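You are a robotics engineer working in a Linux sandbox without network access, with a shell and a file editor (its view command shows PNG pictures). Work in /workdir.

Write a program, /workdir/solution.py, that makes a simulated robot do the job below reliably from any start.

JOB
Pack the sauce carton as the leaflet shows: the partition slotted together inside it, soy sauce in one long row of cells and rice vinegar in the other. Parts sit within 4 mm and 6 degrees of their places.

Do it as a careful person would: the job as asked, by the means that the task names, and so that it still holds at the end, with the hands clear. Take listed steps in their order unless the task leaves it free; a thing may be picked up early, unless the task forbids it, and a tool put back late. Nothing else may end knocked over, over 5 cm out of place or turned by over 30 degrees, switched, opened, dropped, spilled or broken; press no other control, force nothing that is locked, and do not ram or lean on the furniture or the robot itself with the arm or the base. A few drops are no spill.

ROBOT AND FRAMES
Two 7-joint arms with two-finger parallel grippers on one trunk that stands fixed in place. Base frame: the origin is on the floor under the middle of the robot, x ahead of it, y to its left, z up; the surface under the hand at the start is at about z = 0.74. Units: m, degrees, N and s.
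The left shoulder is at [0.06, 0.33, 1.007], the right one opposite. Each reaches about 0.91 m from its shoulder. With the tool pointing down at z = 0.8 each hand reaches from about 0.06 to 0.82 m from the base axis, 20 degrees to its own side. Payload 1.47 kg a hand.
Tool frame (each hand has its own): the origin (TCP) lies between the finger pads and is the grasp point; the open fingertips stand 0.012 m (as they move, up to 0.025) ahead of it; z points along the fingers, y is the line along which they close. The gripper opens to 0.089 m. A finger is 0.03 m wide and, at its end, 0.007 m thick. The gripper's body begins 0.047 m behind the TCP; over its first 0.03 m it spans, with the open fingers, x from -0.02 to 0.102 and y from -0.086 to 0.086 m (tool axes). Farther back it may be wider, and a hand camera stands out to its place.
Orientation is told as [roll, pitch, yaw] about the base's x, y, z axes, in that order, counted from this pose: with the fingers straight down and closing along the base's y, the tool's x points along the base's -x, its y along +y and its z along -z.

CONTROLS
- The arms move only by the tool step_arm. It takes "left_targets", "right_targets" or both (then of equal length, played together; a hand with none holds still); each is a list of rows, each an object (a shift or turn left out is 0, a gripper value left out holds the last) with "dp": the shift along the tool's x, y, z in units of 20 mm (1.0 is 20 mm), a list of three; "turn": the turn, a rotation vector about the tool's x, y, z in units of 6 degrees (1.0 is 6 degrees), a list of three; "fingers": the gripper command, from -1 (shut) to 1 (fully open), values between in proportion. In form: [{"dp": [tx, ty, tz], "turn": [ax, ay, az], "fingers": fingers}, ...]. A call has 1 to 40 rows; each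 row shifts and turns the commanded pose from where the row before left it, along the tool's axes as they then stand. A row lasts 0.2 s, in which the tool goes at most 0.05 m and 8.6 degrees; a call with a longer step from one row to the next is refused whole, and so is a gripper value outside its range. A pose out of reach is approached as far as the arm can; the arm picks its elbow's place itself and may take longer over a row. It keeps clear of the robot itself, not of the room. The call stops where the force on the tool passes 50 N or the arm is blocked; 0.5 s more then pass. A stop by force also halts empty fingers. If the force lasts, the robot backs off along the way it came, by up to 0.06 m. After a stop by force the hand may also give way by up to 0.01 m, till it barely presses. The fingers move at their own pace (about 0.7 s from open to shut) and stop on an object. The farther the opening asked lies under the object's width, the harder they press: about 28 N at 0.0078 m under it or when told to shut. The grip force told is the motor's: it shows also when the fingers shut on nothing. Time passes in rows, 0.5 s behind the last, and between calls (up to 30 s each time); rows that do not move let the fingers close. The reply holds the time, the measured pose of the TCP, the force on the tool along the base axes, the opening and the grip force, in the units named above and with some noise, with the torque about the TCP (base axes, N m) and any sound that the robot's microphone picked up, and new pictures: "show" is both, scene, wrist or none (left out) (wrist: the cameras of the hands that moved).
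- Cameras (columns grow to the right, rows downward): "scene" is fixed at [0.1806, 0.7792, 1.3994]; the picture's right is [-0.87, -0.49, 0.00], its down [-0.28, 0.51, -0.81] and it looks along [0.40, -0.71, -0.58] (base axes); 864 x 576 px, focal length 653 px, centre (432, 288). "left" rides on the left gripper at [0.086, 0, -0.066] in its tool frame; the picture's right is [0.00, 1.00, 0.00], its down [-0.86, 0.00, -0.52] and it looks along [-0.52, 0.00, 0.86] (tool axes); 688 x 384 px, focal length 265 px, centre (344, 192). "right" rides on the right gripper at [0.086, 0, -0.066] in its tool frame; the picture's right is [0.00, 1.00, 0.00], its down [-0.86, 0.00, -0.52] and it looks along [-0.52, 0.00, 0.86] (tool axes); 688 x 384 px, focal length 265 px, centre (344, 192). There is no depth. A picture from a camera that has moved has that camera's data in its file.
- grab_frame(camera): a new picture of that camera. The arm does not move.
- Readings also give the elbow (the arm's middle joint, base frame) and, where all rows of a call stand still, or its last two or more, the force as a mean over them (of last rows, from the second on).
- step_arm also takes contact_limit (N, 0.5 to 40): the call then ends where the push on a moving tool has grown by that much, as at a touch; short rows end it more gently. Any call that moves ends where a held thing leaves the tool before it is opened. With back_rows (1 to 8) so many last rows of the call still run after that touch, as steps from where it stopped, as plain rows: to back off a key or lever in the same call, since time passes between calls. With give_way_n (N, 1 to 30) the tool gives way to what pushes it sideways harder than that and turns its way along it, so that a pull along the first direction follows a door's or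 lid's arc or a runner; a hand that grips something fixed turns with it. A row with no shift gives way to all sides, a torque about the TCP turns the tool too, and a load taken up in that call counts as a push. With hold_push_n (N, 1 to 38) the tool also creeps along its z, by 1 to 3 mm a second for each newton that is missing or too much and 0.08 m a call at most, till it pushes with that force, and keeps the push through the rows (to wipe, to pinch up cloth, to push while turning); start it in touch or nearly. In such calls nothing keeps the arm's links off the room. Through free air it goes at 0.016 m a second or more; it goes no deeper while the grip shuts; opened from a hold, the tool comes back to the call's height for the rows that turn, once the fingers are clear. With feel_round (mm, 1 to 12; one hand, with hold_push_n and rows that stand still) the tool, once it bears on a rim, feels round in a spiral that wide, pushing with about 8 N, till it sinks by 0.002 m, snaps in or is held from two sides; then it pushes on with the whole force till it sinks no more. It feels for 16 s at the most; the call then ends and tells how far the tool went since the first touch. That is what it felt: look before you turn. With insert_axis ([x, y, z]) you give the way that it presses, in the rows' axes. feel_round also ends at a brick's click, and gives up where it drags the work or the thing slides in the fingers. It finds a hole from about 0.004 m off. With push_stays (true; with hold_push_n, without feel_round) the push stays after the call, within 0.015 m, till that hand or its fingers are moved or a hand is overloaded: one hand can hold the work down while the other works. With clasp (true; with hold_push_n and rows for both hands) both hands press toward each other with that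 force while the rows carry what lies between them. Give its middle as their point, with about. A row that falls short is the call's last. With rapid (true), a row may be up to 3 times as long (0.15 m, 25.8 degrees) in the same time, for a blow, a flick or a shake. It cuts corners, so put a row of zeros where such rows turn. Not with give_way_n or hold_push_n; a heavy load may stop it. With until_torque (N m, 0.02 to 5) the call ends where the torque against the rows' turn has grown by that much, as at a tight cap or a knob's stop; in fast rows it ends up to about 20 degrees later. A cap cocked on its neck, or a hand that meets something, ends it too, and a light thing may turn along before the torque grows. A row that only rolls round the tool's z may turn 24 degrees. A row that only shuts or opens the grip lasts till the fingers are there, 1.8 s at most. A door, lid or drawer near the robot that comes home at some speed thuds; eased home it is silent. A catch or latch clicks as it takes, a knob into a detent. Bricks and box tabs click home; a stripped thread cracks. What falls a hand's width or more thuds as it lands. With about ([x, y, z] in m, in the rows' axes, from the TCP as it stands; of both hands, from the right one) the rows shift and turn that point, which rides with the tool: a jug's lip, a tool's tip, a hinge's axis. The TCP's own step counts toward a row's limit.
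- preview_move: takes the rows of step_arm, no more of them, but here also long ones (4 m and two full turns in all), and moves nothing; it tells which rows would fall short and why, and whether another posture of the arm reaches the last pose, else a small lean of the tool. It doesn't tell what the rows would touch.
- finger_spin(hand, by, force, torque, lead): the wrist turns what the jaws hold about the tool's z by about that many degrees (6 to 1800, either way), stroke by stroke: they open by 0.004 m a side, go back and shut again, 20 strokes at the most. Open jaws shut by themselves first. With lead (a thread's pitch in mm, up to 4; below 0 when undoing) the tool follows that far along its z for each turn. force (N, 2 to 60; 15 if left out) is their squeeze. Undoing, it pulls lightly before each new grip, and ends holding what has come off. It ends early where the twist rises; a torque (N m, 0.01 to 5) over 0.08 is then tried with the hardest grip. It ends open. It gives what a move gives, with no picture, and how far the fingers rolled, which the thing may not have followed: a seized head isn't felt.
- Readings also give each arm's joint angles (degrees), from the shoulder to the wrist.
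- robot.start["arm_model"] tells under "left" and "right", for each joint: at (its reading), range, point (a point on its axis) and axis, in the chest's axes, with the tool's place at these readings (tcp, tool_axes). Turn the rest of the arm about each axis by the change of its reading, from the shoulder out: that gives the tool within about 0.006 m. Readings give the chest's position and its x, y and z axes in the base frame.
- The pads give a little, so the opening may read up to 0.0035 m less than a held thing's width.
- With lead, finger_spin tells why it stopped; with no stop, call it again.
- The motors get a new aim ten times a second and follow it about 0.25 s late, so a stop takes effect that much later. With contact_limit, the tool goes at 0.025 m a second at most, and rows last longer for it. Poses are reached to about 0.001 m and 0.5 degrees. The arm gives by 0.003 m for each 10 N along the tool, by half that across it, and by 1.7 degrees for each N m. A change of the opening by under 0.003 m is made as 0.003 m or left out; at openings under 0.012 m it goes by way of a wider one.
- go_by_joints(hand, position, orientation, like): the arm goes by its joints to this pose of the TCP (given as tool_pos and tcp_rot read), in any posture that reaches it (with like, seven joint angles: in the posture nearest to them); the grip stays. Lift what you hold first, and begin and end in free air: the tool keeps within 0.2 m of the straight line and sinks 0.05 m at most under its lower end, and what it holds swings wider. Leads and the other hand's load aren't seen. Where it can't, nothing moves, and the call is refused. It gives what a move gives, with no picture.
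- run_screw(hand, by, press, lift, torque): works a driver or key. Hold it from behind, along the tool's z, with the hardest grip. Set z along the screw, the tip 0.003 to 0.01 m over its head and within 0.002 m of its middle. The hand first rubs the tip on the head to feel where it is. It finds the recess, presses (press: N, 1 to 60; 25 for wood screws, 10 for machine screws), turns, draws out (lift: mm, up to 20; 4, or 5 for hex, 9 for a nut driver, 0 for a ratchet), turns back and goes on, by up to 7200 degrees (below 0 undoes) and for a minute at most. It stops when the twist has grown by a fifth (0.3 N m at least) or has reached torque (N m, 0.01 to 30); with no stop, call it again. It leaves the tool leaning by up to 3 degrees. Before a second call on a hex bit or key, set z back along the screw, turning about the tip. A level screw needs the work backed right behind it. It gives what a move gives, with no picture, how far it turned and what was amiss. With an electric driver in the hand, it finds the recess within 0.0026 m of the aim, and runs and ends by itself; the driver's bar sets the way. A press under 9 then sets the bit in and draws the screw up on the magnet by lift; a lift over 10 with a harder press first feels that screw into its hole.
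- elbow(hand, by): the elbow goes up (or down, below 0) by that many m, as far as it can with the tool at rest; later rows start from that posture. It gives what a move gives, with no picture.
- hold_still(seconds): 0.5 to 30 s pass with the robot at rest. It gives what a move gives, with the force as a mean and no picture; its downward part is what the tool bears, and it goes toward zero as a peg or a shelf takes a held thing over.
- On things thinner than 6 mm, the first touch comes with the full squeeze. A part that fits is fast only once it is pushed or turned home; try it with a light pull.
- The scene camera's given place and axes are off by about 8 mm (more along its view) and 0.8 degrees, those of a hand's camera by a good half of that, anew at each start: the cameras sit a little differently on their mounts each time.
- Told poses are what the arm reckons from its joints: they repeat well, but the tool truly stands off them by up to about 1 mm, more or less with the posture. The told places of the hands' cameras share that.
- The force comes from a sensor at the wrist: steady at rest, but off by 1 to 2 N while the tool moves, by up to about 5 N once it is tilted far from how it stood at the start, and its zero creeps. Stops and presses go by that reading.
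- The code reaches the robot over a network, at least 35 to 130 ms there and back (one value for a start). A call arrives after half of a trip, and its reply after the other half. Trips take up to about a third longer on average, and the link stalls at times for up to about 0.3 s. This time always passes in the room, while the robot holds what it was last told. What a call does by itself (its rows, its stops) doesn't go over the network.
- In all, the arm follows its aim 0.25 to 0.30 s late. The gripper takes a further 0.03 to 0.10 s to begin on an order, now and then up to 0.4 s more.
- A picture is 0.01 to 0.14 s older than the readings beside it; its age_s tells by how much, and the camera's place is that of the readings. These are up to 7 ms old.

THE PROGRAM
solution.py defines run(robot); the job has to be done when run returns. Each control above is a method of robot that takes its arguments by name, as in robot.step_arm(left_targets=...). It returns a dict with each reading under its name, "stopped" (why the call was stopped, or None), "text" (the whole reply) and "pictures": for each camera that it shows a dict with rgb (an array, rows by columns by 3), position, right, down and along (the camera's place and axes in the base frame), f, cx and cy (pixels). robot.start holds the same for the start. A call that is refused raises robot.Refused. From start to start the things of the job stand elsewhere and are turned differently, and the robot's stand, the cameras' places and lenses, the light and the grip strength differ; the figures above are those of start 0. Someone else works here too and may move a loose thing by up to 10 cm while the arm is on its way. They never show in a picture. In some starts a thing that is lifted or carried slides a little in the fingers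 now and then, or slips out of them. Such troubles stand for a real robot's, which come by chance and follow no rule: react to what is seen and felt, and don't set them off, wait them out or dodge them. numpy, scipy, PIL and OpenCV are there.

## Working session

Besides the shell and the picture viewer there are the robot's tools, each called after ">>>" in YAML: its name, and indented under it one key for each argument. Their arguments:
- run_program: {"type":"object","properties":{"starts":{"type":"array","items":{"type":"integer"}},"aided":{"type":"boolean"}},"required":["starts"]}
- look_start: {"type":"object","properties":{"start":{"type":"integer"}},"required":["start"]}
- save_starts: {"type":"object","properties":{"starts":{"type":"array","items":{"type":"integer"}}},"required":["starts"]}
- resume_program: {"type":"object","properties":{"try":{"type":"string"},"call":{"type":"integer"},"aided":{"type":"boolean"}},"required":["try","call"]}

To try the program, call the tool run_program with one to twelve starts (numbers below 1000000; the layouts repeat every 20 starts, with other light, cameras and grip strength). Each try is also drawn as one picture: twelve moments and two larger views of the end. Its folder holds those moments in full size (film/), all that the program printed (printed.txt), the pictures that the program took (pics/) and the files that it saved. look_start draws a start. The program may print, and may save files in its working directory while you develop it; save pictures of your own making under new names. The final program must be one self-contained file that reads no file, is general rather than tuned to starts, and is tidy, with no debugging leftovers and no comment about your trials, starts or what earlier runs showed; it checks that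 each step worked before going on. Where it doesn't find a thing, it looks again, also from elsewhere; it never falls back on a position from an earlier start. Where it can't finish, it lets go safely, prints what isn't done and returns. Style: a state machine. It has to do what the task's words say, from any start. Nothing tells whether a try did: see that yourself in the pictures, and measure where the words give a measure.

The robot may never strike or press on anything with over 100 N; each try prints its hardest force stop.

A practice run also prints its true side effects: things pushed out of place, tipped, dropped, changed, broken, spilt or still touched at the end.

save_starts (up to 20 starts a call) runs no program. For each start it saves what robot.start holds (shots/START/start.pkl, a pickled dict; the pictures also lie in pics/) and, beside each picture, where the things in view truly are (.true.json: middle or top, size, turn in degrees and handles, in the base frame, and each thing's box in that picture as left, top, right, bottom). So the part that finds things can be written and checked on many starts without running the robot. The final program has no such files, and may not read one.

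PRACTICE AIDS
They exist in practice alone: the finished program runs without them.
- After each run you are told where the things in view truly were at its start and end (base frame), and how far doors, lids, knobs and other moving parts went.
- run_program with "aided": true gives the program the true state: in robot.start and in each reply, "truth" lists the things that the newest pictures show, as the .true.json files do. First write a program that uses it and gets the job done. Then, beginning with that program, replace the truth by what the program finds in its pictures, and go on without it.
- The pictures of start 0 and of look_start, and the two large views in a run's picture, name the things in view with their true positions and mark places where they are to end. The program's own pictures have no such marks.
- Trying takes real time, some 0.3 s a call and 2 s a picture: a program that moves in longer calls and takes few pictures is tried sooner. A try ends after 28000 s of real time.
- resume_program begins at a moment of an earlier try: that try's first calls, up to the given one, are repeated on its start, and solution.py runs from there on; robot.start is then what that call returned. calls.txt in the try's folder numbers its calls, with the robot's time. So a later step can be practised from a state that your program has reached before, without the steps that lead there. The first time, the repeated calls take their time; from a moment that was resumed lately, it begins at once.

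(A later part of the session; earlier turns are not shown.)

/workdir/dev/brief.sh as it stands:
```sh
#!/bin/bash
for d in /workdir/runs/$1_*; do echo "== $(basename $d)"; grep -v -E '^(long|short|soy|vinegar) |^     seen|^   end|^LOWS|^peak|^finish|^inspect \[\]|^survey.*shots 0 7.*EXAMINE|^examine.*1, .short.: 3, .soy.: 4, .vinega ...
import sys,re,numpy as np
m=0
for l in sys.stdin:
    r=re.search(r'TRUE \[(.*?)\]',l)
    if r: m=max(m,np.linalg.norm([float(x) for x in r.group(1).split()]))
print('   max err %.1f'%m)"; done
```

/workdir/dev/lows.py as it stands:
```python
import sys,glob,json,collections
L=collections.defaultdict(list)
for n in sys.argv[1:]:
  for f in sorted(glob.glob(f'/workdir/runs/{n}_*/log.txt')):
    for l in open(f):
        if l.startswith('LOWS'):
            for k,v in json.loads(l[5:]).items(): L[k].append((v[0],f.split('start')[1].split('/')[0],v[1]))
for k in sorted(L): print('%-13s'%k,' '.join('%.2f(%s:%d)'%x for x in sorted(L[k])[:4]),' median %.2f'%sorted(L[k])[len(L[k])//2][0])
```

>>> run_program:
  starts: [225,212,213,214,215,216,217,218]
  aided: true

```text
start 225: the program ran to its end; ended at 964 s after 515 calls; force stops 0; side effects: none; picture: runs/037_start225/film.png
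truly, at the start (base frame, m): open sauce carton middle [0.656, 0.025, 0.773], turned -11.0 degrees; long partition strip middle [0.645, 0.254, 0.795], turned -87.0 degrees; short partition strip middle [0.588, 0.193, 0.795], turned -87.0 degrees; short partition strip middle [0.707, 0.315, 0.795], turned -87.0 degrees; short partition strip middle [0.527, 0.306, 0.795], turned -87.0 degrees; soy sauce bottle middle [0.675, -0.556, 0.815], turned 150.0 degrees; soy sauce bottle middle [0.491, -0.511, 0.815], turned 140.0 degrees; soy sauce bottle middle [0.89, -0.286, 0.815], turned 138.0 degrees; soy sauce bottle middle [0.471, 0.013, 0.815], turned 143.0 degrees; rice vinegar bottle middle [0.729, -0.323, 0.815], turned 137.0 degrees; rice vinegar bottle middle [0.538, -0.333, 0.815], turned -112.0 degrees; rice vinegar bottle middle [0.655, -0.13, 0.815], turned 27.0 degrees; rice vinegar bottle middle [0.637, -0.306, 0.815], turned -48.0 degrees; strip holder middle [0.62, 0.252, 0.753], turned -87.0 degrees
truly, at the end (base frame, m): open sauce carton middle [0.632, 0.029, 0.773], turned -10.0 degrees; long partition strip middle [0.631, 0.029, 0.789], turned -10.0 degrees; short partition strip middle [0.632, 0.029, 0.789], turned -100.0 degrees; short partition strip middle [0.687, 0.019, 0.789], turned 80.0 degrees; short partition strip middle [0.575, 0.039, 0.789], turned -100.0 degrees; soy sauce bottle middle [0.611, 0.063, 0.819], turned -154.0 degrees; soy sauce bottle middle [0.665, 0.052, 0.819], turned -164.0 degrees; soy sauce bottle middle [0.554, 0.073, 0.819], turned 174.0 degrees; soy sauce bottle middle [0.72, 0.043, 0.819], turned 132.0 degrees; rice vinegar bottle middle [0.543, 0.017, 0.819], turned 172.0 degrees; rice vinegar bottle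 middle [0.599, 0.006, 0.819], turned -79.0 degrees; rice vinegar bottle middle [0.711, -0.013, 0.819], turned 34.0 degrees; rice vinegar bottle middle [0.656, -0.004, 0.819], turned -22.0 degrees
PICK: the rice vinegar bottle is not where it was
CHECK: the carton has moved
The carton is packed.

start 212: the program ran to its end; ended at 928 s after 496 calls; force stops 0; side effects: none; picture: runs/037_start212/film.png
truly, at the start (base frame, m): open sauce carton middle [0.57, -0.098, 0.773], turned -94.0 degrees; long partition strip middle [0.642, 0.208, 0.795], turned -95.0 degrees; short partition strip middle [0.577, 0.155, 0.795], turned -95.0 degrees; short partition strip middle [0.711, 0.26, 0.795], turned -95.0 degrees; short partition strip middle [0.532, 0.276, 0.795], turned -95.0 degrees; soy sauce bottle middle [0.576, -0.305, 0.815], turned 51.0 degrees; soy sauce bottle middle [0.686, -0.51, 0.815], turned -37.0 degrees; soy sauce bottle middle [0.735, -0.335, 0.815], turned -155.0 degrees; soy sauce bottle middle [0.442, 0.01, 0.815], turned 157.0 degrees; rice vinegar bottle middle [0.693, -0.106, 0.815], turned 54.0 degrees; rice vinegar bottle middle [0.483, -0.485, 0.815], turned -18.0 degrees; rice vinegar bottle middle [0.454, -0.172, 0.815], turned -19.0 degrees; rice vinegar bottle middle [0.581, -0.506, 0.815], turned 38.0 degrees; strip holder middle [0.617, 0.21, 0.753], turned -95.0 degrees
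truly, at the end (base frame, m): open sauce carton middle [0.57, -0.096, 0.773], turned -94.0 degrees; long partition strip middle [0.57, -0.097, 0.789], turned -94.0 degrees; short partition strip middle [0.57, -0.097, 0.789], turned -4.0 degrees; short partition strip middle [0.574, -0.042, 0.789], turned 176.0 degrees; short partition strip middle [0.565, -0.153, 0.789], turned 176.0 degrees; soy sauce bottle middle [0.6, -0.07, 0.819], turned 74.0 degrees; soy sauce bottle middle [0.591, -0.184, 0.819], turned -5.0 degrees; soy sauce bottle middle [0.595, -0.126, 0.819], turned -134.0 degrees; soy sauce bottle middle [0.604, -0.015, 0.819], turned 146.0 degrees; rice vinegar bottle middle [0.548, -0.011, 0.819], turned 67.0 degrees; rice vinegar bottle middle [0.54, -0.123, 0.819], turned 25.0 degrees; rice vinegar bottle middle [0.545, -0.066, 0.819], turned -12.0 degrees; rice vinegar bottle middle [0.535, -0.178, 0.819], turned 74.0 degrees
PICK: the soy sauce bottle is not where it was
PICK: the soy sauce bottle is not where it was
PICK: the rice vinegar bottle is not where it was
PICK: the rice vinegar bottle is not where it was
The carton is packed.

start 213: the program ran to its end; ended at 919 s after 487 calls; force stops 0; side effects: none; picture: runs/037_start213/film.png
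truly, at the start (base frame, m): open sauce carton middle [0.43, -0.005, 0.773], turned -98.0 degrees; long partition strip middle [0.63, 0.266, 0.795], turned -92.0 degrees; short partition strip middle [0.569, 0.21, 0.795], turned -92.0 degrees; short partition strip middle [0.697, 0.322, 0.795], turned -92.0 degrees; short partition strip middle [0.517, 0.328, 0.795], turned -92.0 degrees; soy sauce bottle middle [0.713, -0.472, 0.815], turned 129.0 degrees; soy sauce bottle middle [0.514, -0.402, 0.815], turned -48.0 degrees; soy sauce bottle middle [0.433, -0.382, 0.815], turned 84.0 degrees; soy sauce bottle middle [0.563, 0.017, 0.815], turned 49.0 degrees; rice vinegar bottle middle [0.593, -0.127, 0.815], turned 146.0 degrees; rice vinegar bottle middle [0.604, -0.549, 0.815], turned 55.0 degrees; rice vinegar bottle middle [0.694, -0.235, 0.815], turned 81.0 degrees; rice vinegar bottle middle [0.654, -0.312, 0.815], turned 140.0 degrees; strip holder middle [0.605, 0.267, 0.753], turned -92.0 degrees
truly, at the end (base frame, m): open sauce carton middle [0.43, -0.003, 0.773], turned -98.0 degrees; long partition strip middle [0.43, -0.002, 0.789], turned 82.0 degrees; short partition strip middle [0.43, -0.003, 0.789], turned -11.0 degrees; short partition strip middle [0.439, 0.053, 0.789], turned 172.0 degrees; short partition strip middle [0.422, -0.057, 0.789], turned 170.0 degrees; soy sauce bottle middle [0.445, -0.092, 0.819], turned 174.0 degrees; soy sauce bottle middle [0.454, -0.036, 0.819], turned -3.0 degrees; soy sauce bottle middle [0.46, 0.02, 0.819], turned 132.0 degrees; soy sauce bottle middle [0.47, 0.075, 0.819], turned 58.0 degrees; rice vinegar bottle middle [0.413, 0.085, 0.819], turned 174.0 degrees; rice vinegar bottle middle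 [0.389, -0.083, 0.819], turned 114.0 degrees; rice vinegar bottle middle [0.406, 0.03, 0.819], turned 119.0 degrees; rice vinegar bottle middle [0.395, -0.026, 0.819], turned -180.0 degrees
PICK: the short strip is not where it was
PICK: the soy sauce bottle is not where it was
PICK: the soy sauce bottle is not where it was
PICK: the rice vinegar bottle is not where it was
PICK: the rice vinegar bottle is not where it was
The carton is packed.

start 214: the program ran to its end; ended at 1093 s after 597 calls; force stops 0; side effects: none; picture: runs/037_start214/film.png
truly, at the start (base frame, m): open sauce carton middle [0.393, 0.047, 0.773], turned -8.0 degrees; long partition strip middle [0.55, 0.304, 0.795], turned -93.0 degrees; short partition strip middle [0.487, 0.249, 0.795], turned -93.0 degrees; short partition strip middle [0.617, 0.359, 0.795], turned -93.0 degrees; short partition strip middle [0.437, 0.367, 0.795], turned -93.0 degrees; soy sauce bottle middle [0.528, -0.141, 0.815], turned -56.0 degrees; soy sauce bottle middle [0.504, -0.386, 0.815], turned -163.0 degrees; soy sauce bottle middle [0.599, -0.286, 0.815], turned 124.0 degrees; soy sauce bottle middle [0.354, -0.428, 0.815], turned -8.0 degrees; rice vinegar bottle middle [0.514, -0.479, 0.815], turned -53.0 degrees; rice vinegar bottle middle [0.435, -0.293, 0.815], turned -61.0 degrees; rice vinegar bottle middle [0.308, -0.137, 0.815], turned -174.0 degrees; rice vinegar bottle middle [0.563, 0.001, 0.815], turned 1.0 degrees; strip holder middle [0.525, 0.305, 0.753], turned -93.0 degrees; leaflet middle [0.799, -0.005, 0.873], turned -98.0 degrees
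truly, at the end (base frame, m): open sauce carton middle [0.391, 0.047, 0.773], turned -8.0 degrees; long partition strip middle [0.392, 0.047, 0.789], turned 172.0 degrees; short partition strip middle [0.392, 0.048, 0.789], turned -101.0 degrees; short partition strip middle [0.337, 0.055, 0.789], turned 82.0 degrees; short partition strip middle [0.447, 0.039, 0.789], turned 82.0 degrees; soy sauce bottle middle [0.479, 0.064, 0.819], turned -35.0 degrees; soy sauce bottle middle [0.367, 0.079, 0.819], turned -103.0 degrees; soy sauce bottle middle [0.423, 0.072, 0.819], turned 165.0 degrees; soy sauce bottle middle [0.311, 0.087, 0.819], turned 69.0 degrees; rice vinegar bottle middle [0.304, 0.031, 0.819], turned 21.0 degrees; rice vinegar bottle middle [0.359, 0.023, 0.819], turned -16.0 degrees; rice vinegar bottle middle [0.472, 0.009, 0.819], turned -172.0 degrees; rice vinegar bottle middle [0.415, 0.016, 0.819], turned 12.0 degrees
SURVEY: the left arm did not get to its pose: stopped in row 14 (left hand): the held thing left the tool; the commanded pose is now the measured one
PICK: the soy sauce bottle is not where it was
The carton is packed.

start 215: the program ran to its end; ended at 934 s after 501 calls; force stops 0; side effects: none; picture: runs/037_start215/film.png
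truly, at the start (base frame, m): open sauce carton middle [0.607, 0.004, 0.773], turned 87.0 degrees; long partition strip middle [0.62, 0.35, 0.795], turned -117.0 degrees; short partition strip middle [0.541, 0.326, 0.795], turned -117.0 degrees; short partition strip middle [0.705, 0.372, 0.795], turned -117.0 degrees; short partition strip middle [0.544, 0.454, 0.795], turned -117.0 degrees; soy sauce bottle middle [0.627, -0.166, 0.815], turned 94.0 degrees; soy sauce bottle middle [0.498, -0.273, 0.815], turned -68.0 degrees; soy sauce bottle middle [0.681, -0.406, 0.815], turned -156.0 degrees; soy sauce bottle middle [0.672, -0.288, 0.815], turned 78.0 degrees; rice vinegar bottle middle [0.797, -0.094, 0.815], turned 86.0 degrees; rice vinegar bottle middle [0.49, -0.145, 0.815], turned 148.0 degrees; rice vinegar bottle middle [0.483, -0.372, 0.815], turned -100.0 degrees; rice vinegar bottle middle [0.433, -0.001, 0.815], turned -173.0 degrees
truly, at the end (base frame, m): open sauce carton middle [0.607, 0.004, 0.773], turned 87.0 degrees; long partition strip middle [0.607, 0.005, 0.789], turned 87.0 degrees; short partition strip middle [0.607, 0.005, 0.789], turned 175.0 degrees; short partition strip middle [0.604, -0.051, 0.789], turned 177.0 degrees; short partition strip middle [0.611, 0.06, 0.789], turned 176.0 degrees; soy sauce bottle middle [0.641, 0.087, 0.819], turned 114.0 degrees; soy sauce bottle middle [0.637, 0.032, 0.819], turned -43.0 degrees; soy sauce bottle middle [0.63, -0.081, 0.819], turned -125.0 degrees; soy sauce bottle middle [0.633, -0.024, 0.819], turned 102.0 degrees; rice vinegar bottle middle [0.578, -0.019, 0.819], turned 98.0 degrees; rice vinegar bottle middle [0.581, 0.034, 0.819], turned 160.0 degrees; rice vinegar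 bottle middle [0.573, -0.077, 0.819], turned -68.0 degrees; rice vinegar bottle middle [0.584, 0.09, 0.819], turned -176.0 degrees
PICK: the long strip is not where it was
PICK: a soy sauce bottle has moved
PICK: the soy sauce bottle is not where it was
PICK: the rice vinegar bottle is not where it was
PICK: the rice vinegar bottle is not where it was
Not done: a rice vinegar bottle is not seen in its place

start 216: the program ran to its end; ended at 1702 s after 973 calls; force stops 0; side effects: none; picture: runs/037_start216/film.png
truly, at the start (base frame, m): open sauce carton middle [0.381, 0.016, 0.773], turned -149.0 degrees; long partition strip middle [0.384, 0.306, 0.795], turned -97.0 degrees; short partition strip middle [0.318, 0.256, 0.795], turned -97.0 degrees; short partition strip middle [0.456, 0.355, 0.795], turned -97.0 degrees; short partition strip middle [0.278, 0.378, 0.795], turned -97.0 degrees; soy sauce bottle middle [0.32, -0.276, 0.815], turned -179.0 degrees; soy sauce bottle middle [0.266, -0.419, 0.815], turned 108.0 degrees; soy sauce bottle middle [0.279, -0.194, 0.815], turned -14.0 degrees; soy sauce bottle middle [0.43, -0.419, 0.815], turned -19.0 degrees; rice vinegar bottle middle [0.436, -0.175, 0.815], turned -118.0 degrees; rice vinegar bottle middle [0.558, -0.081, 0.815], turned 89.0 degrees; rice vinegar bottle middle [0.411, -0.294, 0.815], turned -66.0 degrees; rice vinegar bottle middle [0.526, -0.153, 0.815], turned -26.0 degrees; strip holder middle [0.36, 0.309, 0.753], turned -97.0 degrees
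truly, at the end (base frame, m): open sauce carton middle [0.378, 0.017, 0.773], turned -148.0 degrees; long partition strip middle [0.378, 0.016, 0.789], turned -147.0 degrees; short partition strip middle [0.378, 0.017, 0.789], turned -57.0 degrees; short partition strip middle [0.331, -0.013, 0.789], turned 122.0 degrees; short partition strip middle [0.425, 0.047, 0.789], turned -58.0 degrees; soy sauce bottle middle [0.416, 0.009, 0.819], turned -147.0 degrees; soy sauce bottle middle [0.322, -0.051, 0.819], turned 179.0 degrees; soy sauce bottle middle [0.463, 0.037, 0.819], turned -3.0 degrees; soy sauce bottle middle [0.368, -0.022, 0.819], turned 39.0 degrees; rice vinegar bottle middle [0.433, 0.087, 0.819], turned -92.0 degrees; rice vinegar bottle middle [0.387, 0.056, 0.819], turned 112.0 degrees; rice vinegar bottle middle [0.291, -0.004, 0.819], turned -16.0 degrees; rice vinegar bottle middle [0.339, 0.027, 0.819], turned 6.0 degrees; strip holder middle [0.354, 0.311, 0.753], turned -97.0 degrees
INSERT: the short strip does not go down into its place
INSERT: the short strip does not go down into its place
INSERT: the short strip does not go down into its place
INSERT: the short strip does not go down into its place
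INSERT: the short strip does not go down into its place
INSERT: the short strip does not go down into its place
INSERT: the short strip does not go down into its place
INSERT: the short strip does not go down into its place
INSERT: the short strip does not go down into its place
INSERT: the short strip does not go down into its place
INSERT: the short strip does not go down into its place
PICK: the soy sauce bottle is not where it was
PICK: the soy sauce bottle is not where it was
The carton is packed.

start 217: the program ran to its end; ended at 907 s after 488 calls; force stops 0; side effects: none; picture: runs/037_start217/film.png
truly, at the start (base frame, m): open sauce carton middle [0.535, 0.081, 0.773], turned -156.0 degrees; long partition strip middle [0.618, 0.376, 0.795], turned -87.0 degrees; short partition strip middle [0.561, 0.315, 0.795], turned -87.0 degrees; short partition strip middle [0.679, 0.438, 0.795], turned -87.0 degrees; short partition strip middle [0.5, 0.427, 0.795], turned -87.0 degrees; soy sauce bottle middle [0.576, -0.076, 0.815], turned 173.0 degrees; soy sauce bottle middle [0.719, -0.043, 0.815], turned -120.0 degrees; soy sauce bottle middle [0.485, -0.298, 0.815], turned -30.0 degrees; soy sauce bottle middle [0.682, -0.278, 0.815], turned -102.0 degrees; rice vinegar bottle middle [0.49, -0.105, 0.815], turned -142.0 degrees; rice vinegar bottle middle [0.588, -0.177, 0.815], turned 178.0 degrees; rice vinegar bottle middle [0.395, -0.199, 0.815], turned -168.0 degrees; rice vinegar bottle middle [0.491, -0.384, 0.815], turned 179.0 degrees; strip holder middle [0.593, 0.375, 0.753], turned -87.0 degrees
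truly, at the end (base frame, m): open sauce carton middle [0.533, 0.08, 0.773], turned -157.0 degrees; long partition strip middle [0.533, 0.081, 0.789], turned -157.0 degrees; short partition strip middle [0.534, 0.08, 0.789], turned -66.0 degrees; short partition strip middle [0.584, 0.103, 0.789], turned 115.0 degrees; short partition strip middle [0.482, 0.058, 0.789], turned 113.0 degrees; soy sauce bottle middle [0.622, 0.088, 0.819], turned -177.0 degrees; soy sauce bottle middle [0.57, 0.066, 0.819], turned -106.0 degrees; soy sauce bottle middle [0.519, 0.043, 0.819], turned 4.0 degrees; soy sauce bottle middle [0.468, 0.021, 0.819], turned -67.0 degrees; rice vinegar bottle middle [0.601, 0.14, 0.819], turned -129.0 degrees; rice vinegar bottle middle [0.547, 0.119, 0.819], turned -155.0 degrees; rice vinegar bottle middle [0.496, 0.095, 0.819], turned -145.0 degrees; rice vinegar bottle middle [0.444, 0.073, 0.819], turned -127.0 degrees
PICK: the long strip is not where it was
CHECK: a rice vinegar bottle has moved
CHECK: the carton has moved
The carton is packed.

start 218: the program ran to its end; ended at 1228 s after 670 calls; force stops 0; side effects: none; picture: runs/037_start218/film.png
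truly, at the start (base frame, m): open sauce carton middle [0.684, -0.082, 0.773], turned 4.0 degrees; long partition strip middle [0.672, 0.374, 0.795], turned -93.0 degrees; short partition strip middle [0.609, 0.319, 0.795], turned -93.0 degrees; short partition strip middle [0.74, 0.429, 0.795], turned -93.0 degrees; short partition strip middle [0.56, 0.438, 0.795], turned -93.0 degrees; soy sauce bottle middle [0.623, -0.457, 0.815], turned 87.0 degrees; soy sauce bottle middle [0.71, -0.193, 0.815], turned 86.0 degrees; soy sauce bottle middle [0.471, -0.032, 0.815], turned -63.0 degrees; soy sauce bottle middle [0.61, 0.089, 0.815], turned -72.0 degrees; rice vinegar bottle middle [0.669, -0.333, 0.815], turned 71.0 degrees; rice vinegar bottle middle [0.511, 0.048, 0.815], turned -155.0 degrees; rice vinegar bottle middle [0.613, -0.242, 0.815], turned -154.0 degrees; rice vinegar bottle middle [0.741, 0.113, 0.815], turned 109.0 degrees; strip holder middle [0.647, 0.376, 0.753], turned -93.0 degrees
truly, at the end (base frame, m): open sauce carton middle [0.639, -0.085, 0.773], turned 5.0 degrees; long partition strip middle [0.641, -0.085, 0.789], turned -175.0 degrees; short partition strip middle [0.64, -0.085, 0.789], turned 94.0 degrees; short partition strip middle [0.584, -0.09, 0.789], turned 97.0 degrees; short partition strip middle [0.696, -0.08, 0.789], turned 95.0 degrees; soy sauce bottle middle [0.554, -0.063, 0.819], turned 128.0 degrees; soy sauce bottle middle [0.722, -0.05, 0.819], turned 97.0 degrees; soy sauce bottle middle [0.666, -0.055, 0.819], turned -75.0 degrees; soy sauce bottle middle [0.61, -0.059, 0.819], turned -83.0 degrees; rice vinegar bottle middle [0.558, -0.122, 0.819], turned 94.0 degrees; rice vinegar bottle middle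 [0.671, -0.111, 0.819], turned -169.0 degrees; rice vinegar bottle middle [0.727, -0.106, 0.819], turned -144.0 degrees; rice vinegar bottle middle [0.614, -0.114, 0.819], turned 97.0 degrees
CHECK: a rice vinegar bottle has moved
PICK: the soy sauce bottle is not where it was
PICK: the rice vinegar bottle is not where it was
PICK: the right arm did not get to its pose: stopped in row 6 (right hand): the held thing left the tool; the commanded pose is now the measured one
INSERT: the rice vinegar bottle does not go down into its place
CHECK: the rice vinegar bottle is off its place
The carton is packed.
```

```bash
cd /workdir; dev/brief.sh 037 190 | grep -v -E "^survey|^examine.*CHOOSE|^recover -> SURVEY" | cut -c1-190; python3 dev/lows.py 037
```

```text
== 037_start212
   MOVED carton [0.02  0.038] packed 0 call 43
    carry slide 0.0 tilt 0.0 score 0.99 SURVEY shot 19
examine t 159.5 cpu 0.2 shots 24 26 carton (array([ 0.57 , -0.098]), -94) {'long': 0, 'short': 3, 'soy': 4, 'vinegar': 4} packed 0 lying 0 twist []  -> CARRY
    stand looks 6
   MOVED carton [-0.014 -0.006] packed 3 call 151
    carry slide 0.0 tilt 0.0 score 0.95 SURVEY shot 49
examine t 340.7 cpu 0.2 shots 54 56 carton (array([ 0.569, -0.097]), -94) {'long': 0, 'short': 0, 'soy': 4, 'vinegar': 4} packed 3 lying 0 twist [-1, 0]  -> CARRY
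   MOVED target [-0.058 -0.051] packed 4 call 199
  !! pick t=386.8 call 205 shot 60: Setback('the soy sauce bottle is not where it was') [0.503 0.061 0.949]
   MOVED target [ 0.04 -0.08] packed 6 call 275
  !! pick t=521.5 call 277 shot 82: Setback('the soy sauce bottle is not where it was') [ 0.694 -0.256  0.949]
   MOVED target [-0.01   0.023] packed 8 call 345
  !! pick t=654.0 call 347 shot 104: Setback('the rice vinegar bottle is not where it was') [ 0.702 -0.13   0.95 ]
   MOVED target [ 0.063 -0.061] packed 10 call 416
  !! pick t=784.7 call 418 shot 126: Setback('the rice vinegar bottle is not where it was') [ 0.421 -0.424  0.951]
   max err 2.2
== 037_start213
   MOVED holder [-0.028  0.002] packed 1 call 67
  !! pick t=145.7 call 69 shot 24: Setback('the short strip is not where it was') [0.586 0.216 0.902]
   MOVED carton [0.055 0.048] packed 2 call 129
    carry slide 0.0 tilt 0.0 score 0.98 SURVEY shot 46
examine t 314.8 cpu 0.2 shots 51 53 carton (array([ 0.43 , -0.003]), -98) {'long': 0, 'short': 1, 'soy': 4, 'vinegar': 4} packed 2 lying 0 twist [-3]  -> CARRY
   MOVED target [-0.009 -0.097] packed 4 call 202
  !! pick t=395.6 call 207 shot 62: Setback('the soy sauce bottle is not where it was') [0.569 0.115 0.949]
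   MOVED target [-0.032  0.004] packed 6 call 272
  !! pick t=521.3 call 274 shot 84: Setback('the soy sauce bottle is not where it was') [ 0.547 -0.406  0.951]
   MOVED bystander [ 0.037 -0.019] packed 9 call 358
  !! pick t=675.2 call 360 shot 111: Setback('the rice vinegar bottle is not where it was') [ 0.618 -0.294  0.951]
   MOVED target [-0.018 -0.031] packed 11 call 427
  !! pick t=807.5 call 429 shot 133: Setback('the rice vinegar bottle is not where it was') [ 0.624 -0.518  0.95 ]
   max err 3.2
== 037_start214
    carry slide 6.3 tilt 0.0 score 0.95 INSERT shot 19
    stand looks 9
   MOVED carton [ 0.047 -0.07 ] packed 1 call 92
    carry slide 0.0 tilt 0.0 score 0.95 SURVEY shot 33
      stop: stopped in row 14 (left hand): the held thing left the tool; the commanded pose is now the measured one
       ['heard: thud']
  !! survey t=189.5 call 106 shot 33: Setback('the left arm did not get to its pose: stopped in row 14 (left hand): the held thing left the tool; the commanded pose is now the measured one')
examine t 255.6 cpu 4.6 shots 42 46 carton (array([0.391, 0.047]), -8) {'long': 0, 'short': 2, 'soy': 4, 'vinegar': 4} packed 1 lying 0 twist []  -> SEEK
      fit 0.79 lean 82 [0.356 0.281 0.756] ('err', array([2.3, 1. , 0.8]), 81) shot 55
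  seek -> CHOOSE cpu 8.9 shots 47 55 call 164 [0.0887, 0.0887]
  rescue short left pinch wind 254 p 6 r 8 cpu 0.4 call 164
      fit 0.69 lean 81 [0.356 0.282 0.755] ('err', array([2.2, 2. , 0.1]), 81) shot 56
  gather -> HAND_OVER cpu 0.1 shots 56 56 call 175 [0.0512, 0.0887]
      fit 0.56 lean 43 [ 0.434 -0.012  1.029] ('err', array([2.3, 0. , 1.5]), 44) shot 57
  hand_over -> CARRY cpu 0.2 shots 57 58 call 189 [0.0547, 0.0041]
   MOVED carton [-0.001 -0.069] packed 2 call 206
    carry slide 0.0 tilt 0.0 score 0.91 SURVEY shot 65
examine t 441.1 cpu 0.2 shots 70 72 carton (array([0.391, 0.047]), -8) {'long': 0, 'short': 1, 'soy': 4, 'vinegar': 4} packed 2 lying 0 twist [0]  -> CARRY
   MOVED carton [ 0.035 -0.017] packed 4 call 279
    carry slide 0.0 tilt 0.0 score 0.81 SURVEY shot 84
examine t 571.8 cpu 0.2 shots 89 91 carton (array([0.393, 0.046]), -8) {'long': 0, 'short': 0, 'soy': 3, 'vinegar': 4} packed 4 lying 0 twist [0, 0, -1]  -> CARRY
   MOVED target [0.037 0.001] packed 6 call 341
  !! pick t=632.6 call 343 shot 100: Setback('the soy sauce bottle is not where it was') [ 0.467 -0.387  0.95 ]
    blocked 1 shot 115 call 389
    carry slide 34.3 tilt 2.3 score 0.56 CARRY shot 117
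    carry slide 27.8 tilt 3.8 score 0.63 INSERT shot 119
   MOVED carton [-0.002  0.059] packed 8 call 465
    carry slide 0.0 tilt 0.0 score 0.88 SURVEY shot 144
examine t 916.1 cpu 0.1 shots 149 151 carton (array([0.393, 0.046]), -8) {'long': 0, 'short': 0, 'soy': 0, 'vinegar': 3} packed 8 lying 0 twist [-3, -1, -1]  -> CARRY
   MOVED carton [0.007 0.043] packed 10 call 527
    carry slide 0.0 tilt 0.0 score 0.76 SURVEY shot 163
examine t 1020.0 cpu 0.1 shots 168 170 carton (array([0.393, 0.046]), -8) {'long': 0, 'short': 0, 'soy': 0, 'vinegar': 1} packed 10 lying 0 twist [-3, -1, -1]  -> CARRY
   max err 2.2
== 037_start215
   MOVED holder [-0.085 -0.022] packed 0 call 40
  !! pick t=102.4 call 44 shot 16: Setback('the long strip is not where it was') [0.707 0.378 0.902]
    stand looks 5
   MOVED carton [-0.084 -0.04 ] packed 3 call 163
    carry slide 0.0 tilt 0.0 score 0.95 SURVEY shot 53
examine t 365.2 cpu 0.2 shots 58 60 carton (array([0.607, 0.004]), -93) {'long': 0, 'short': 0, 'soy': 4, 'vinegar': 4} packed 3 lying 0 twist [-2, 1]  -> CARRY
   MOVED bystander [0.046 0.068] packed 4 call 212
  !! pick t=407.1 call 217 shot 64: Setback('a soy sauce bottle has moved') [ 0.627 -0.167  0.952]
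   MOVED target [0.036 0.022] packed 7 call 302
  !! pick t=567.3 call 304 shot 91: Setback('the soy sauce bottle is not where it was') [ 0.645 -0.429  0.951]
   MOVED target [-0.024 -0.052] packed 8 call 354
  !! pick t=666.1 call 356 shot 108: Setback('the rice vinegar bottle is not where it was') [0.457 0.051 0.949]
   MOVED target [ 0.087 -0.046] packed 10 call 423
  !! pick t=793.3 call 425 shot 130: Setback('the rice vinegar bottle is not where it was') [ 0.709 -0.047  0.95 ]
    carry slide -0.2 tilt -1.0 score 0.60 INSERT shot 145
inspect ['a rice vinegar bottle is not seen in its place'] shot 154
   max err 3.6
== 037_start216
   MOVED carton [ 0.056 -0.037] packed 0 call 42
    carry slide 0.0 tilt 0.2 score 0.94 SURVEY shot 19
examine t 165.2 cpu 0.2 shots 24 26 carton (array([0.38 , 0.016]), -149) {'long': 0, 'short': 3, 'soy': 4, 'vinegar': 4} packed 0 lying 0 twist []  -> CARRY
    stand looks 5
   MOVED holder [ 0.008 -0.045] packed 3 call 150
    carry slide -0.3 tilt 0.8 score 0.60 INSERT shot 48
    blocked 1 shot 48 call 167
    carry slide -0.7 tilt 0.8 score 0.56 INSERT shot 50
    blocked 2 shot 50 call 175
    carry slide -0.8 tilt 1.1 score 0.58 INSERT shot 52
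    blocked 3 shot 52 call 183
    carry slide -0.5 tilt 1.0 score 0.55 INSERT shot 54
    blocked 4 shot 54 call 191
  !! insert t=364.9 call 199 shot 56: Setback('the short strip does not go down into its place') [0.42  0.036 0.933]
recover -> CARRY t 368.6 []
    carry slide -0.5 tilt 1.0 score 0.57 INSERT shot 58
    blocked 1 shot 58 call 209
    carry slide -0.8 tilt 1.1 score 0.58 INSERT shot 60
    blocked 2 shot 60 call 217
    carry slide -0.8 tilt 1.1 score 0.58 INSERT shot 62
    blocked 3 shot 62 call 225
    carry slide -0.5 tilt 1.0 score 0.61 INSERT shot 64
    blocked 4 shot 64 call 233
    carry slide -0.8 tilt 1.1 score 0.59 INSERT shot 66
  !! insert t=425.0 call 241 shot 66: Setback('the short strip does not go down into its place') [0.42  0.037 0.933]
recover -> CARRY t 428.8 []
    carry slide -0.8 tilt 0.9 score 0.72 INSERT shot 68
    blocked 1 shot 68 call 252
    carry slide -1.2 tilt 0.8 score 0.75 INSERT shot 70
    blocked 2 shot 70 call 260
    carry slide -0.8 tilt 0.8 score 0.74 INSERT shot 72
    blocked 3 shot 72 call 268
    blocked 4 shot 74 call 276
  !! insert t=496.5 call 284 shot 76: Setback('the short strip does not go down into its place') [0.273 0.428 0.883]
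recover -> CARRY t 500.9 []
    carry slide -1.7 tilt 0.6 score 0.78 INSERT shot 78
    blocked 1 shot 78 call 294
    carry slide -1.7 tilt 0.6 score 0.76 INSERT shot 80
    blocked 2 shot 80 call 302
    carry slide -2.2 tilt 0.8 score 0.77 INSERT shot 82
    blocked 3 shot 82 call 310
    blocked 4 shot 84 call 318
    carry slide -2.2 tilt 0.5 score 0.77 INSERT shot 86
  !! insert t=563.6 call 326 shot 86: Setback('the short strip does not go down into its place') [0.273 0.428 0.882]
recover -> CARRY t 568.0 []
    carry slide -1.8 tilt 0.3 score 0.79 INSERT shot 88
    blocked 1 shot 88 call 336
    blocked 2 shot 90 call 344
    carry slide -2.3 tilt 0.3 score 0.76 INSERT shot 92
    blocked 3 shot 92 call 352
    carry slide -3.7 tilt 1.2 score 0.79 INSERT shot 94
    blocked 4 shot 94 call 360
    carry slide -1.8 tilt 0.2 score 0.77 INSERT shot 96
  !! insert t=631.1 call 368 shot 96: Setback('the short strip does not go down into its place') [0.274 0.429 0.882]
recover -> CARRY t 635.5 []
    carry slide -1.8 tilt 0.0 score 0.74 INSERT shot 98
    blocked 1 shot 98 call 378
    carry slide -2.2 tilt 0.0 score 0.77 INSERT shot 100
    blocked 2 shot 100 call 386
    carry slide -2.3 tilt 0.0 score 0.80 INSERT shot 102
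    blocked 3 shot 102 call 394
    carry slide -2.7 tilt 0.0 score 0.78 INSERT shot 104
    blocked 4 shot 104 call 402
    carry slide -2.7 tilt 0.0 score 0.79 INSERT shot 106
  !! insert t=697.2 call 410 shot 106: Setback('the short strip does not go down into its place') [0.273 0.428 0.882]
recover -> CARRY t 701.6 []
    carry slide -2.8 tilt 0.0 score 0.78 INSERT shot 108
    blocked 1 shot 108 call 420
    carry slide -2.8 tilt 0.0 score 0.77 INSERT shot 110
    blocked 2 shot 110 call 428
    carry slide -3.0 tilt 0.0 score 0.78 INSERT shot 112
    blocked 3 shot 112 call 436
    carry slide -3.5 tilt 0.2 score 0.77 INSERT shot 114
    blocked 4 shot 114 call 444
    carry slide -3.0 tilt 0.0 score 0.76 INSERT shot 116
  !! insert t=763.4 call 452 shot 116: Setback('the short strip does not go down into its place') [0.273 0.428 0.881]
recover -> CARRY t 767.8 []
    carry slide -3.3 tilt 0.0 score 0.78 INSERT shot 118
    blocked 1 shot 118 call 461
    carry slide -3.3 tilt 0.0 score 0.79 INSERT shot 120
    blocked 2 shot 120 call 469
    carry slide -4.2 tilt 0.3 score 0.79 INSERT shot 122
    blocked 3 shot 122 call 477
    carry slide -3.3 tilt 0.0 score 0.76 INSERT shot 124
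    blocked 4 shot 124 call 485
    carry slide -3.3 tilt 0.0 score 0.75 INSERT shot 126
  !! insert t=829.4 call 493 shot 126: Setback('the short strip does not go down into its place') [0.273 0.428 0.881]
recover -> CARRY t 833.8 []
    carry slide -3.3 tilt -0.2 score 0.77 INSERT shot 128
    blocked 1 shot 128 call 503
    carry slide -3.2 tilt -0.2 score 0.75 INSERT shot 130
    blocked 2 shot 130 call 511
    carry slide -3.8 tilt 0.0 score 0.78 INSERT shot 132
    blocked 3 shot 132 call 519
    carry slide -3.8 tilt 0.0 score 0.75 INSERT shot 134
    blocked 4 shot 134 call 527
    carry slide -4.0 tilt 0.2 score 0.71 INSERT shot 136
  !! insert t=895.4 call 535 shot 136: Setback('the short strip does not go down into its place') [0.274 0.428 0.88 ]
recover -> CARRY t 899.8 []
    carry slide -4.0 tilt 0.2 score 0.75 INSERT shot 138
    blocked 1 shot 138 call 545
    carry slide -4.7 tilt 0.2 score 0.75 INSERT shot 140
    blocked 2 shot 140 call 553
    carry slide -4.7 tilt 0.2 score 0.71 INSERT shot 142
    blocked 3 shot 142 call 561
    carry slide -3.3 tilt -0.2 score 0.70 INSERT shot 144
    blocked 4 shot 144 call 569
    carry slide -3.3 tilt -0.6 score 0.71 INSERT shot 146
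  !! insert t=961.6 call 577 shot 146: Setback('the short strip does not go down into its place') [0.273 0.429 0.881]
recover -> CARRY t 966.0 []
    carry slide -5.0 tilt -0.5 score 0.61 INSERT shot 148
    blocked 1 shot 148 call 588
    carry slide -5.8 tilt 0.2 score 0.62 INSERT shot 150
    blocked 2 shot 150 call 597
    carry slide -3.0 tilt -1.2 score 0.60 INSERT shot 152
    blocked 3 shot 152 call 604
    carry slide -5.2 tilt -0.2 score 0.64 INSERT shot 154
    blocked 4 shot 154 call 612
    carry slide -2.8 tilt -1.0 score 0.58 INSERT shot 156
  !! insert t=1034.3 call 619 shot 156: Setback('the short strip does not go down into its place') [0.272 0.42  0.882]
recover -> CARRY t 1039.7 []
    carry slide 1.5 tilt -2.2 score 0.60 INSERT shot 158
examine t 1126.2 cpu 4.0 shots 167 171 carton (array([0.378, 0.016]), -149) {'long': 0, 'short': 0, 'soy': 4, 'vinegar': 4} packed 3 lying 0 twist [0, 0]  -> SEEK
      fit 0.69 lean 109 [0.234 0.474 0.758] ('err', array([-0.2, -0.3,  0.5]), 109) shot 180
  seek -> CHOOSE cpu 7.0 shots 172 180 call 688 [0.0883, 0.0888]
  rescue short left pinch wind 332 p -3 r -5 cpu 0.5 call 688
      fit 0.55 lean 109 [0.234 0.474 0.758] ('err', array([ 0. , -0.2, -0.4]), 109) shot 181
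  gather -> HAND_OVER cpu 0.1 shots 181 181 call 699 [0.0508, 0.0888]
      fit 0.54 lean 49 [ 0.437 -0.011  1.031] ('err', array([-0.2, -0.5, -0.1]), 49) shot 182
  hand_over -> CARRY cpu 0.2 shots 182 183 call 712 [0.0545, 0.0041]
   MOVED bystander [-0.012  0.022] packed 4 call 728
  !! pick t=1282.8 call 748 shot 192: Setback('the soy sauce bottle is not where it was') [ 0.331 -0.297  0.951]
   MOVED target [-0.022 -0.033] packed 7 call 817
  !! pick t=1416.1 call 819 shot 214: Setback('the soy sauce bottle is not where it was') [ 0.288 -0.386  0.949]
   MOVED carton [ 0.017 -0.009] packed 9 call 884
    carry slide 0.0 tilt 0.0 score 0.91 SURVEY shot 239
examine t 1594.7 cpu 0.2 shots 244 246 carton (array([0.378, 0.017]), -148) {'long': 0, 'short': 0, 'soy': 0, 'vinegar': 2} packed 9 lying 0 twist [1, 0, -1]  -> CARRY
   MOVED target [-0.013  0.017] packed 10 call 925
   max err 2.1
== 037_start217
   MOVED holder [0.036 0.026] packed 0 call 41
  !! pick t=100.2 call 44 shot 16: Setback('the long strip is not where it was') [0.581 0.356 0.902]
   MOVED carton [0.031 0.044] packed 3 call 153
    carry slide 0.0 tilt 0.0 score 0.94 SURVEY shot 51
examine t 352.7 cpu 0.2 shots 56 58 carton (array([0.533, 0.08 ]), -156) {'long': 0, 'short': 0, 'soy': 4, 'vinegar': 4} packed 3 lying 0 twist [0, 0]  -> CARRY
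   MOVED carton [-0.003  0.02 ] packed 5 call 221
    carry slide -0.2 tilt 0.0 score 0.84 SURVEY shot 70
examine t 472.7 cpu 0.2 shots 75 77 carton (array([0.533, 0.081]), -156) {'long': 0, 'short': 0, 'soy': 2, 'vinegar': 4} packed 5 lying 0 twist [0, 0, 0]  -> CARRY
   MOVED bystander [-0.028 -0.004] packed 6 call 264
  !! check t=528.5 call 282 shot 85: Setback('a rice vinegar bottle has moved') [0.519 0.043 0.954]
   MOVED carton [-0.07   0.067] packed 9 call 348
    carry slide 0.0 tilt 0.0 score 0.84 SURVEY shot 110
examine t 710.4 cpu 0.1 shots 115 117 carton (array([0.534, 0.081]), -156) {'long': 0, 'short': 0, 'soy': 0, 'vinegar': 2} packed 9 lying 0 twist [1, 0, 0]  -> CARRY
   MOVED carton [0.066 0.046] packed 11 call 412
  !! check t=799.6 call 431 shot 130: Setback('the carton has moved') [0.378 0.039 0.948]
   max err 2.2
== 037_start218
choose -> PULL_CARTON t 90.2 []
pull_carton -> SURVEY t 112.3 []
    stand looks 5
   MOVED carton [-0.064  0.018] packed 1 call 115
    carry slide 19.3 tilt 0.0 score 0.76 SURVEY shot 43
examine t 317.5 cpu 0.2 shots 51 53 carton (array([ 0.639, -0.086]), 5) {'long': 0, 'short': 2, 'soy': 4, 'vinegar': 4} packed 1 lying 0 twist []  -> CARRY
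    carry slide 19.2 tilt 0.2 score 0.81 INSERT shot 55
   MOVED carton [-0.037 -0.047] packed 2 call 171
    carry slide 0.0 tilt 0.0 score 0.96 SURVEY shot 60
examine t 427.1 cpu 0.2 shots 68 70 carton (array([ 0.639, -0.086]), 5) {'long': 0, 'short': 1, 'soy': 4, 'vinegar': 4} packed 2 lying 0 twist [0]  -> CARRY
    carry slide 5.8 tilt 3.0 score 0.80 INSERT shot 77
   MOVED bystander [-0.026  0.03 ] packed 4 call 250
  !! check t=564.0 call 289 shot 88: Setback('a rice vinegar bottle has moved') [ 0.664 -0.056  0.954]
   MOVED target [ 0.004 -0.045] packed 7 call 339
  !! pick t=663.8 call 341 shot 105: Setback('the soy sauce bottle is not where it was') [ 0.618 -0.411  0.952]
   MOVED target [-0.014 -0.02 ] packed 9 call 411
  !! pick t=794.0 call 413 shot 127: Setback('the rice vinegar bottle is not where it was') [0.526 0.069 0.95 ]
      stop: stopped in row 6 (right hand): the held thing left the tool; the commanded pose is now the measured one
  !! pick t=874.1 call 452 shot 140: Setback('the right arm did not get to its pose: stopped in row 6 (right hand): the held thing left the tool; the commanded pose is now the measured one')
   MOVED carton [ 0.032 -0.023] packed 11 call 520
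    blocked 1 shot 165 call 536
    blocked 2 shot 167 call 544
    blocked 3 shot 169 call 552
    blocked 4 shot 171 call 560
  !! insert t=1061.7 call 568 shot 173: Setback('the rice vinegar bottle does not go down into its place') [ 0.527 -0.096  0.989]
recover -> CARRY t 1064.5 []
    blocked 1 shot 175 call 578
    blocked 2 shot 177 call 586
    blocked 3 shot 179 call 594
    blocked 4 shot 181 call 602
    carry slide 0.0 tilt 0.0 score 0.89 SURVEY shot 183
examine t 1159.1 cpu 0.2 shots 191 193 carton (array([ 0.64 , -0.085]), 5) {'long': 0, 'short': 0, 'soy': 0, 'vinegar': 0} packed 11 lying 0 twist [0, 0, 0]  -> CARRY
   max err 5.2
== 037_start225
choose -> PULL_CARTON t 93.3 []
pull_carton -> SURVEY t 116.2 []
    stand looks 7
   MOVED carton [-0.022  0.065] packed 1 call 126
    carry slide 0.0 tilt 0.0 score 0.99 SURVEY shot 45
examine t 308.8 cpu 0.2 shots 50 52 carton (array([0.632, 0.03 ]), -10) {'long': 0, 'short': 2, 'soy': 4, 'vinegar': 4} packed 1 lying 0 twist []  -> CARRY
   MOVED carton [-0.01  -0.024] packed 2 call 174
    carry slide 0.0 tilt 0.0 score 0.93 SURVEY shot 59
examine t 405.6 cpu 0.2 shots 64 66 carton (array([0.632, 0.029]), -10) {'long': 0, 'short': 1, 'soy': 4, 'vinegar': 4} packed 2 lying 0 twist [0]  -> CARRY
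   MOVED bystander [0.    0.096] packed 4 call 250
choose -> SURVEY t 576.3 []
   MOVED bystander [ 0.035 -0.041] packed 8 call 351
  !! pick t=701.0 call 371 shot 111: Setback('the rice vinegar bottle is not where it was') [ 0.601 -0.264  0.95 ]
   MOVED carton [0.063 0.056] packed 10 call 419
  !! check t=822.5 call 437 shot 132: Setback('the carton has moved') [ 0.536 -0.048  0.948]
   max err 2.3
carr.rim      0.00(218:183) 0.01(217:110) 0.02(215:53) 0.02(216:19)  median 0.04
chec.cap      0.71(217:66) 0.83(213:105) 0.83(215:107) 0.83(216:191)  median 0.83
chec.rim      0.25(217:130) 0.30(225:132) 0.77(213:61) 0.85(216:235)  median 0.88
chec.strip    0.80(212:45) 0.80(225:55) 0.89(214:29) 0.90(213:61)  median 0.90
grip.soy      0.54(214:118) 0.59(217:78) 0.67(225:83) 0.69(213:99)  median 0.73
grip.strip    0.55(216:54) 0.76(218:43) 0.84(213:19) 0.90(214:79)  median 0.92
grip.vinegar  0.52(218:200) 0.56(214:171) 0.58(217:118) 0.60(215:145)  median 0.68
insp.cap      0.86(218:204) 0.88(214:181) 0.88(216:262) 0.89(225:156)  median 0.90
insp.rim      0.98(215:154) 0.98(216:262) 1.00(212:150) 1.00(213:152)  median 1.00
n.cap         0.23(213:133) 0.24(212:60) 0.24(214:81) 0.24(215:64)  median 0.24
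n.strip       0.10(212:36) 0.10(213:24) 0.10(214:30) 0.10(215:40)  median 0.10
pick.cap      0.00(213:111) 0.00(215:91) 0.00(218:105) 0.01(212:82)  median 0.08
pick.holder   0.00(217:16) 0.12(215:16) 0.13(213:24) 0.14(216:45)  median 0.72
pick.strip    0.10(217:16) 0.15(215:16) 0.20(213:24) 0.70(216:45)  median 0.89
pull.rim      0.81(218:16) 0.89(225:16)  median 0.89
```

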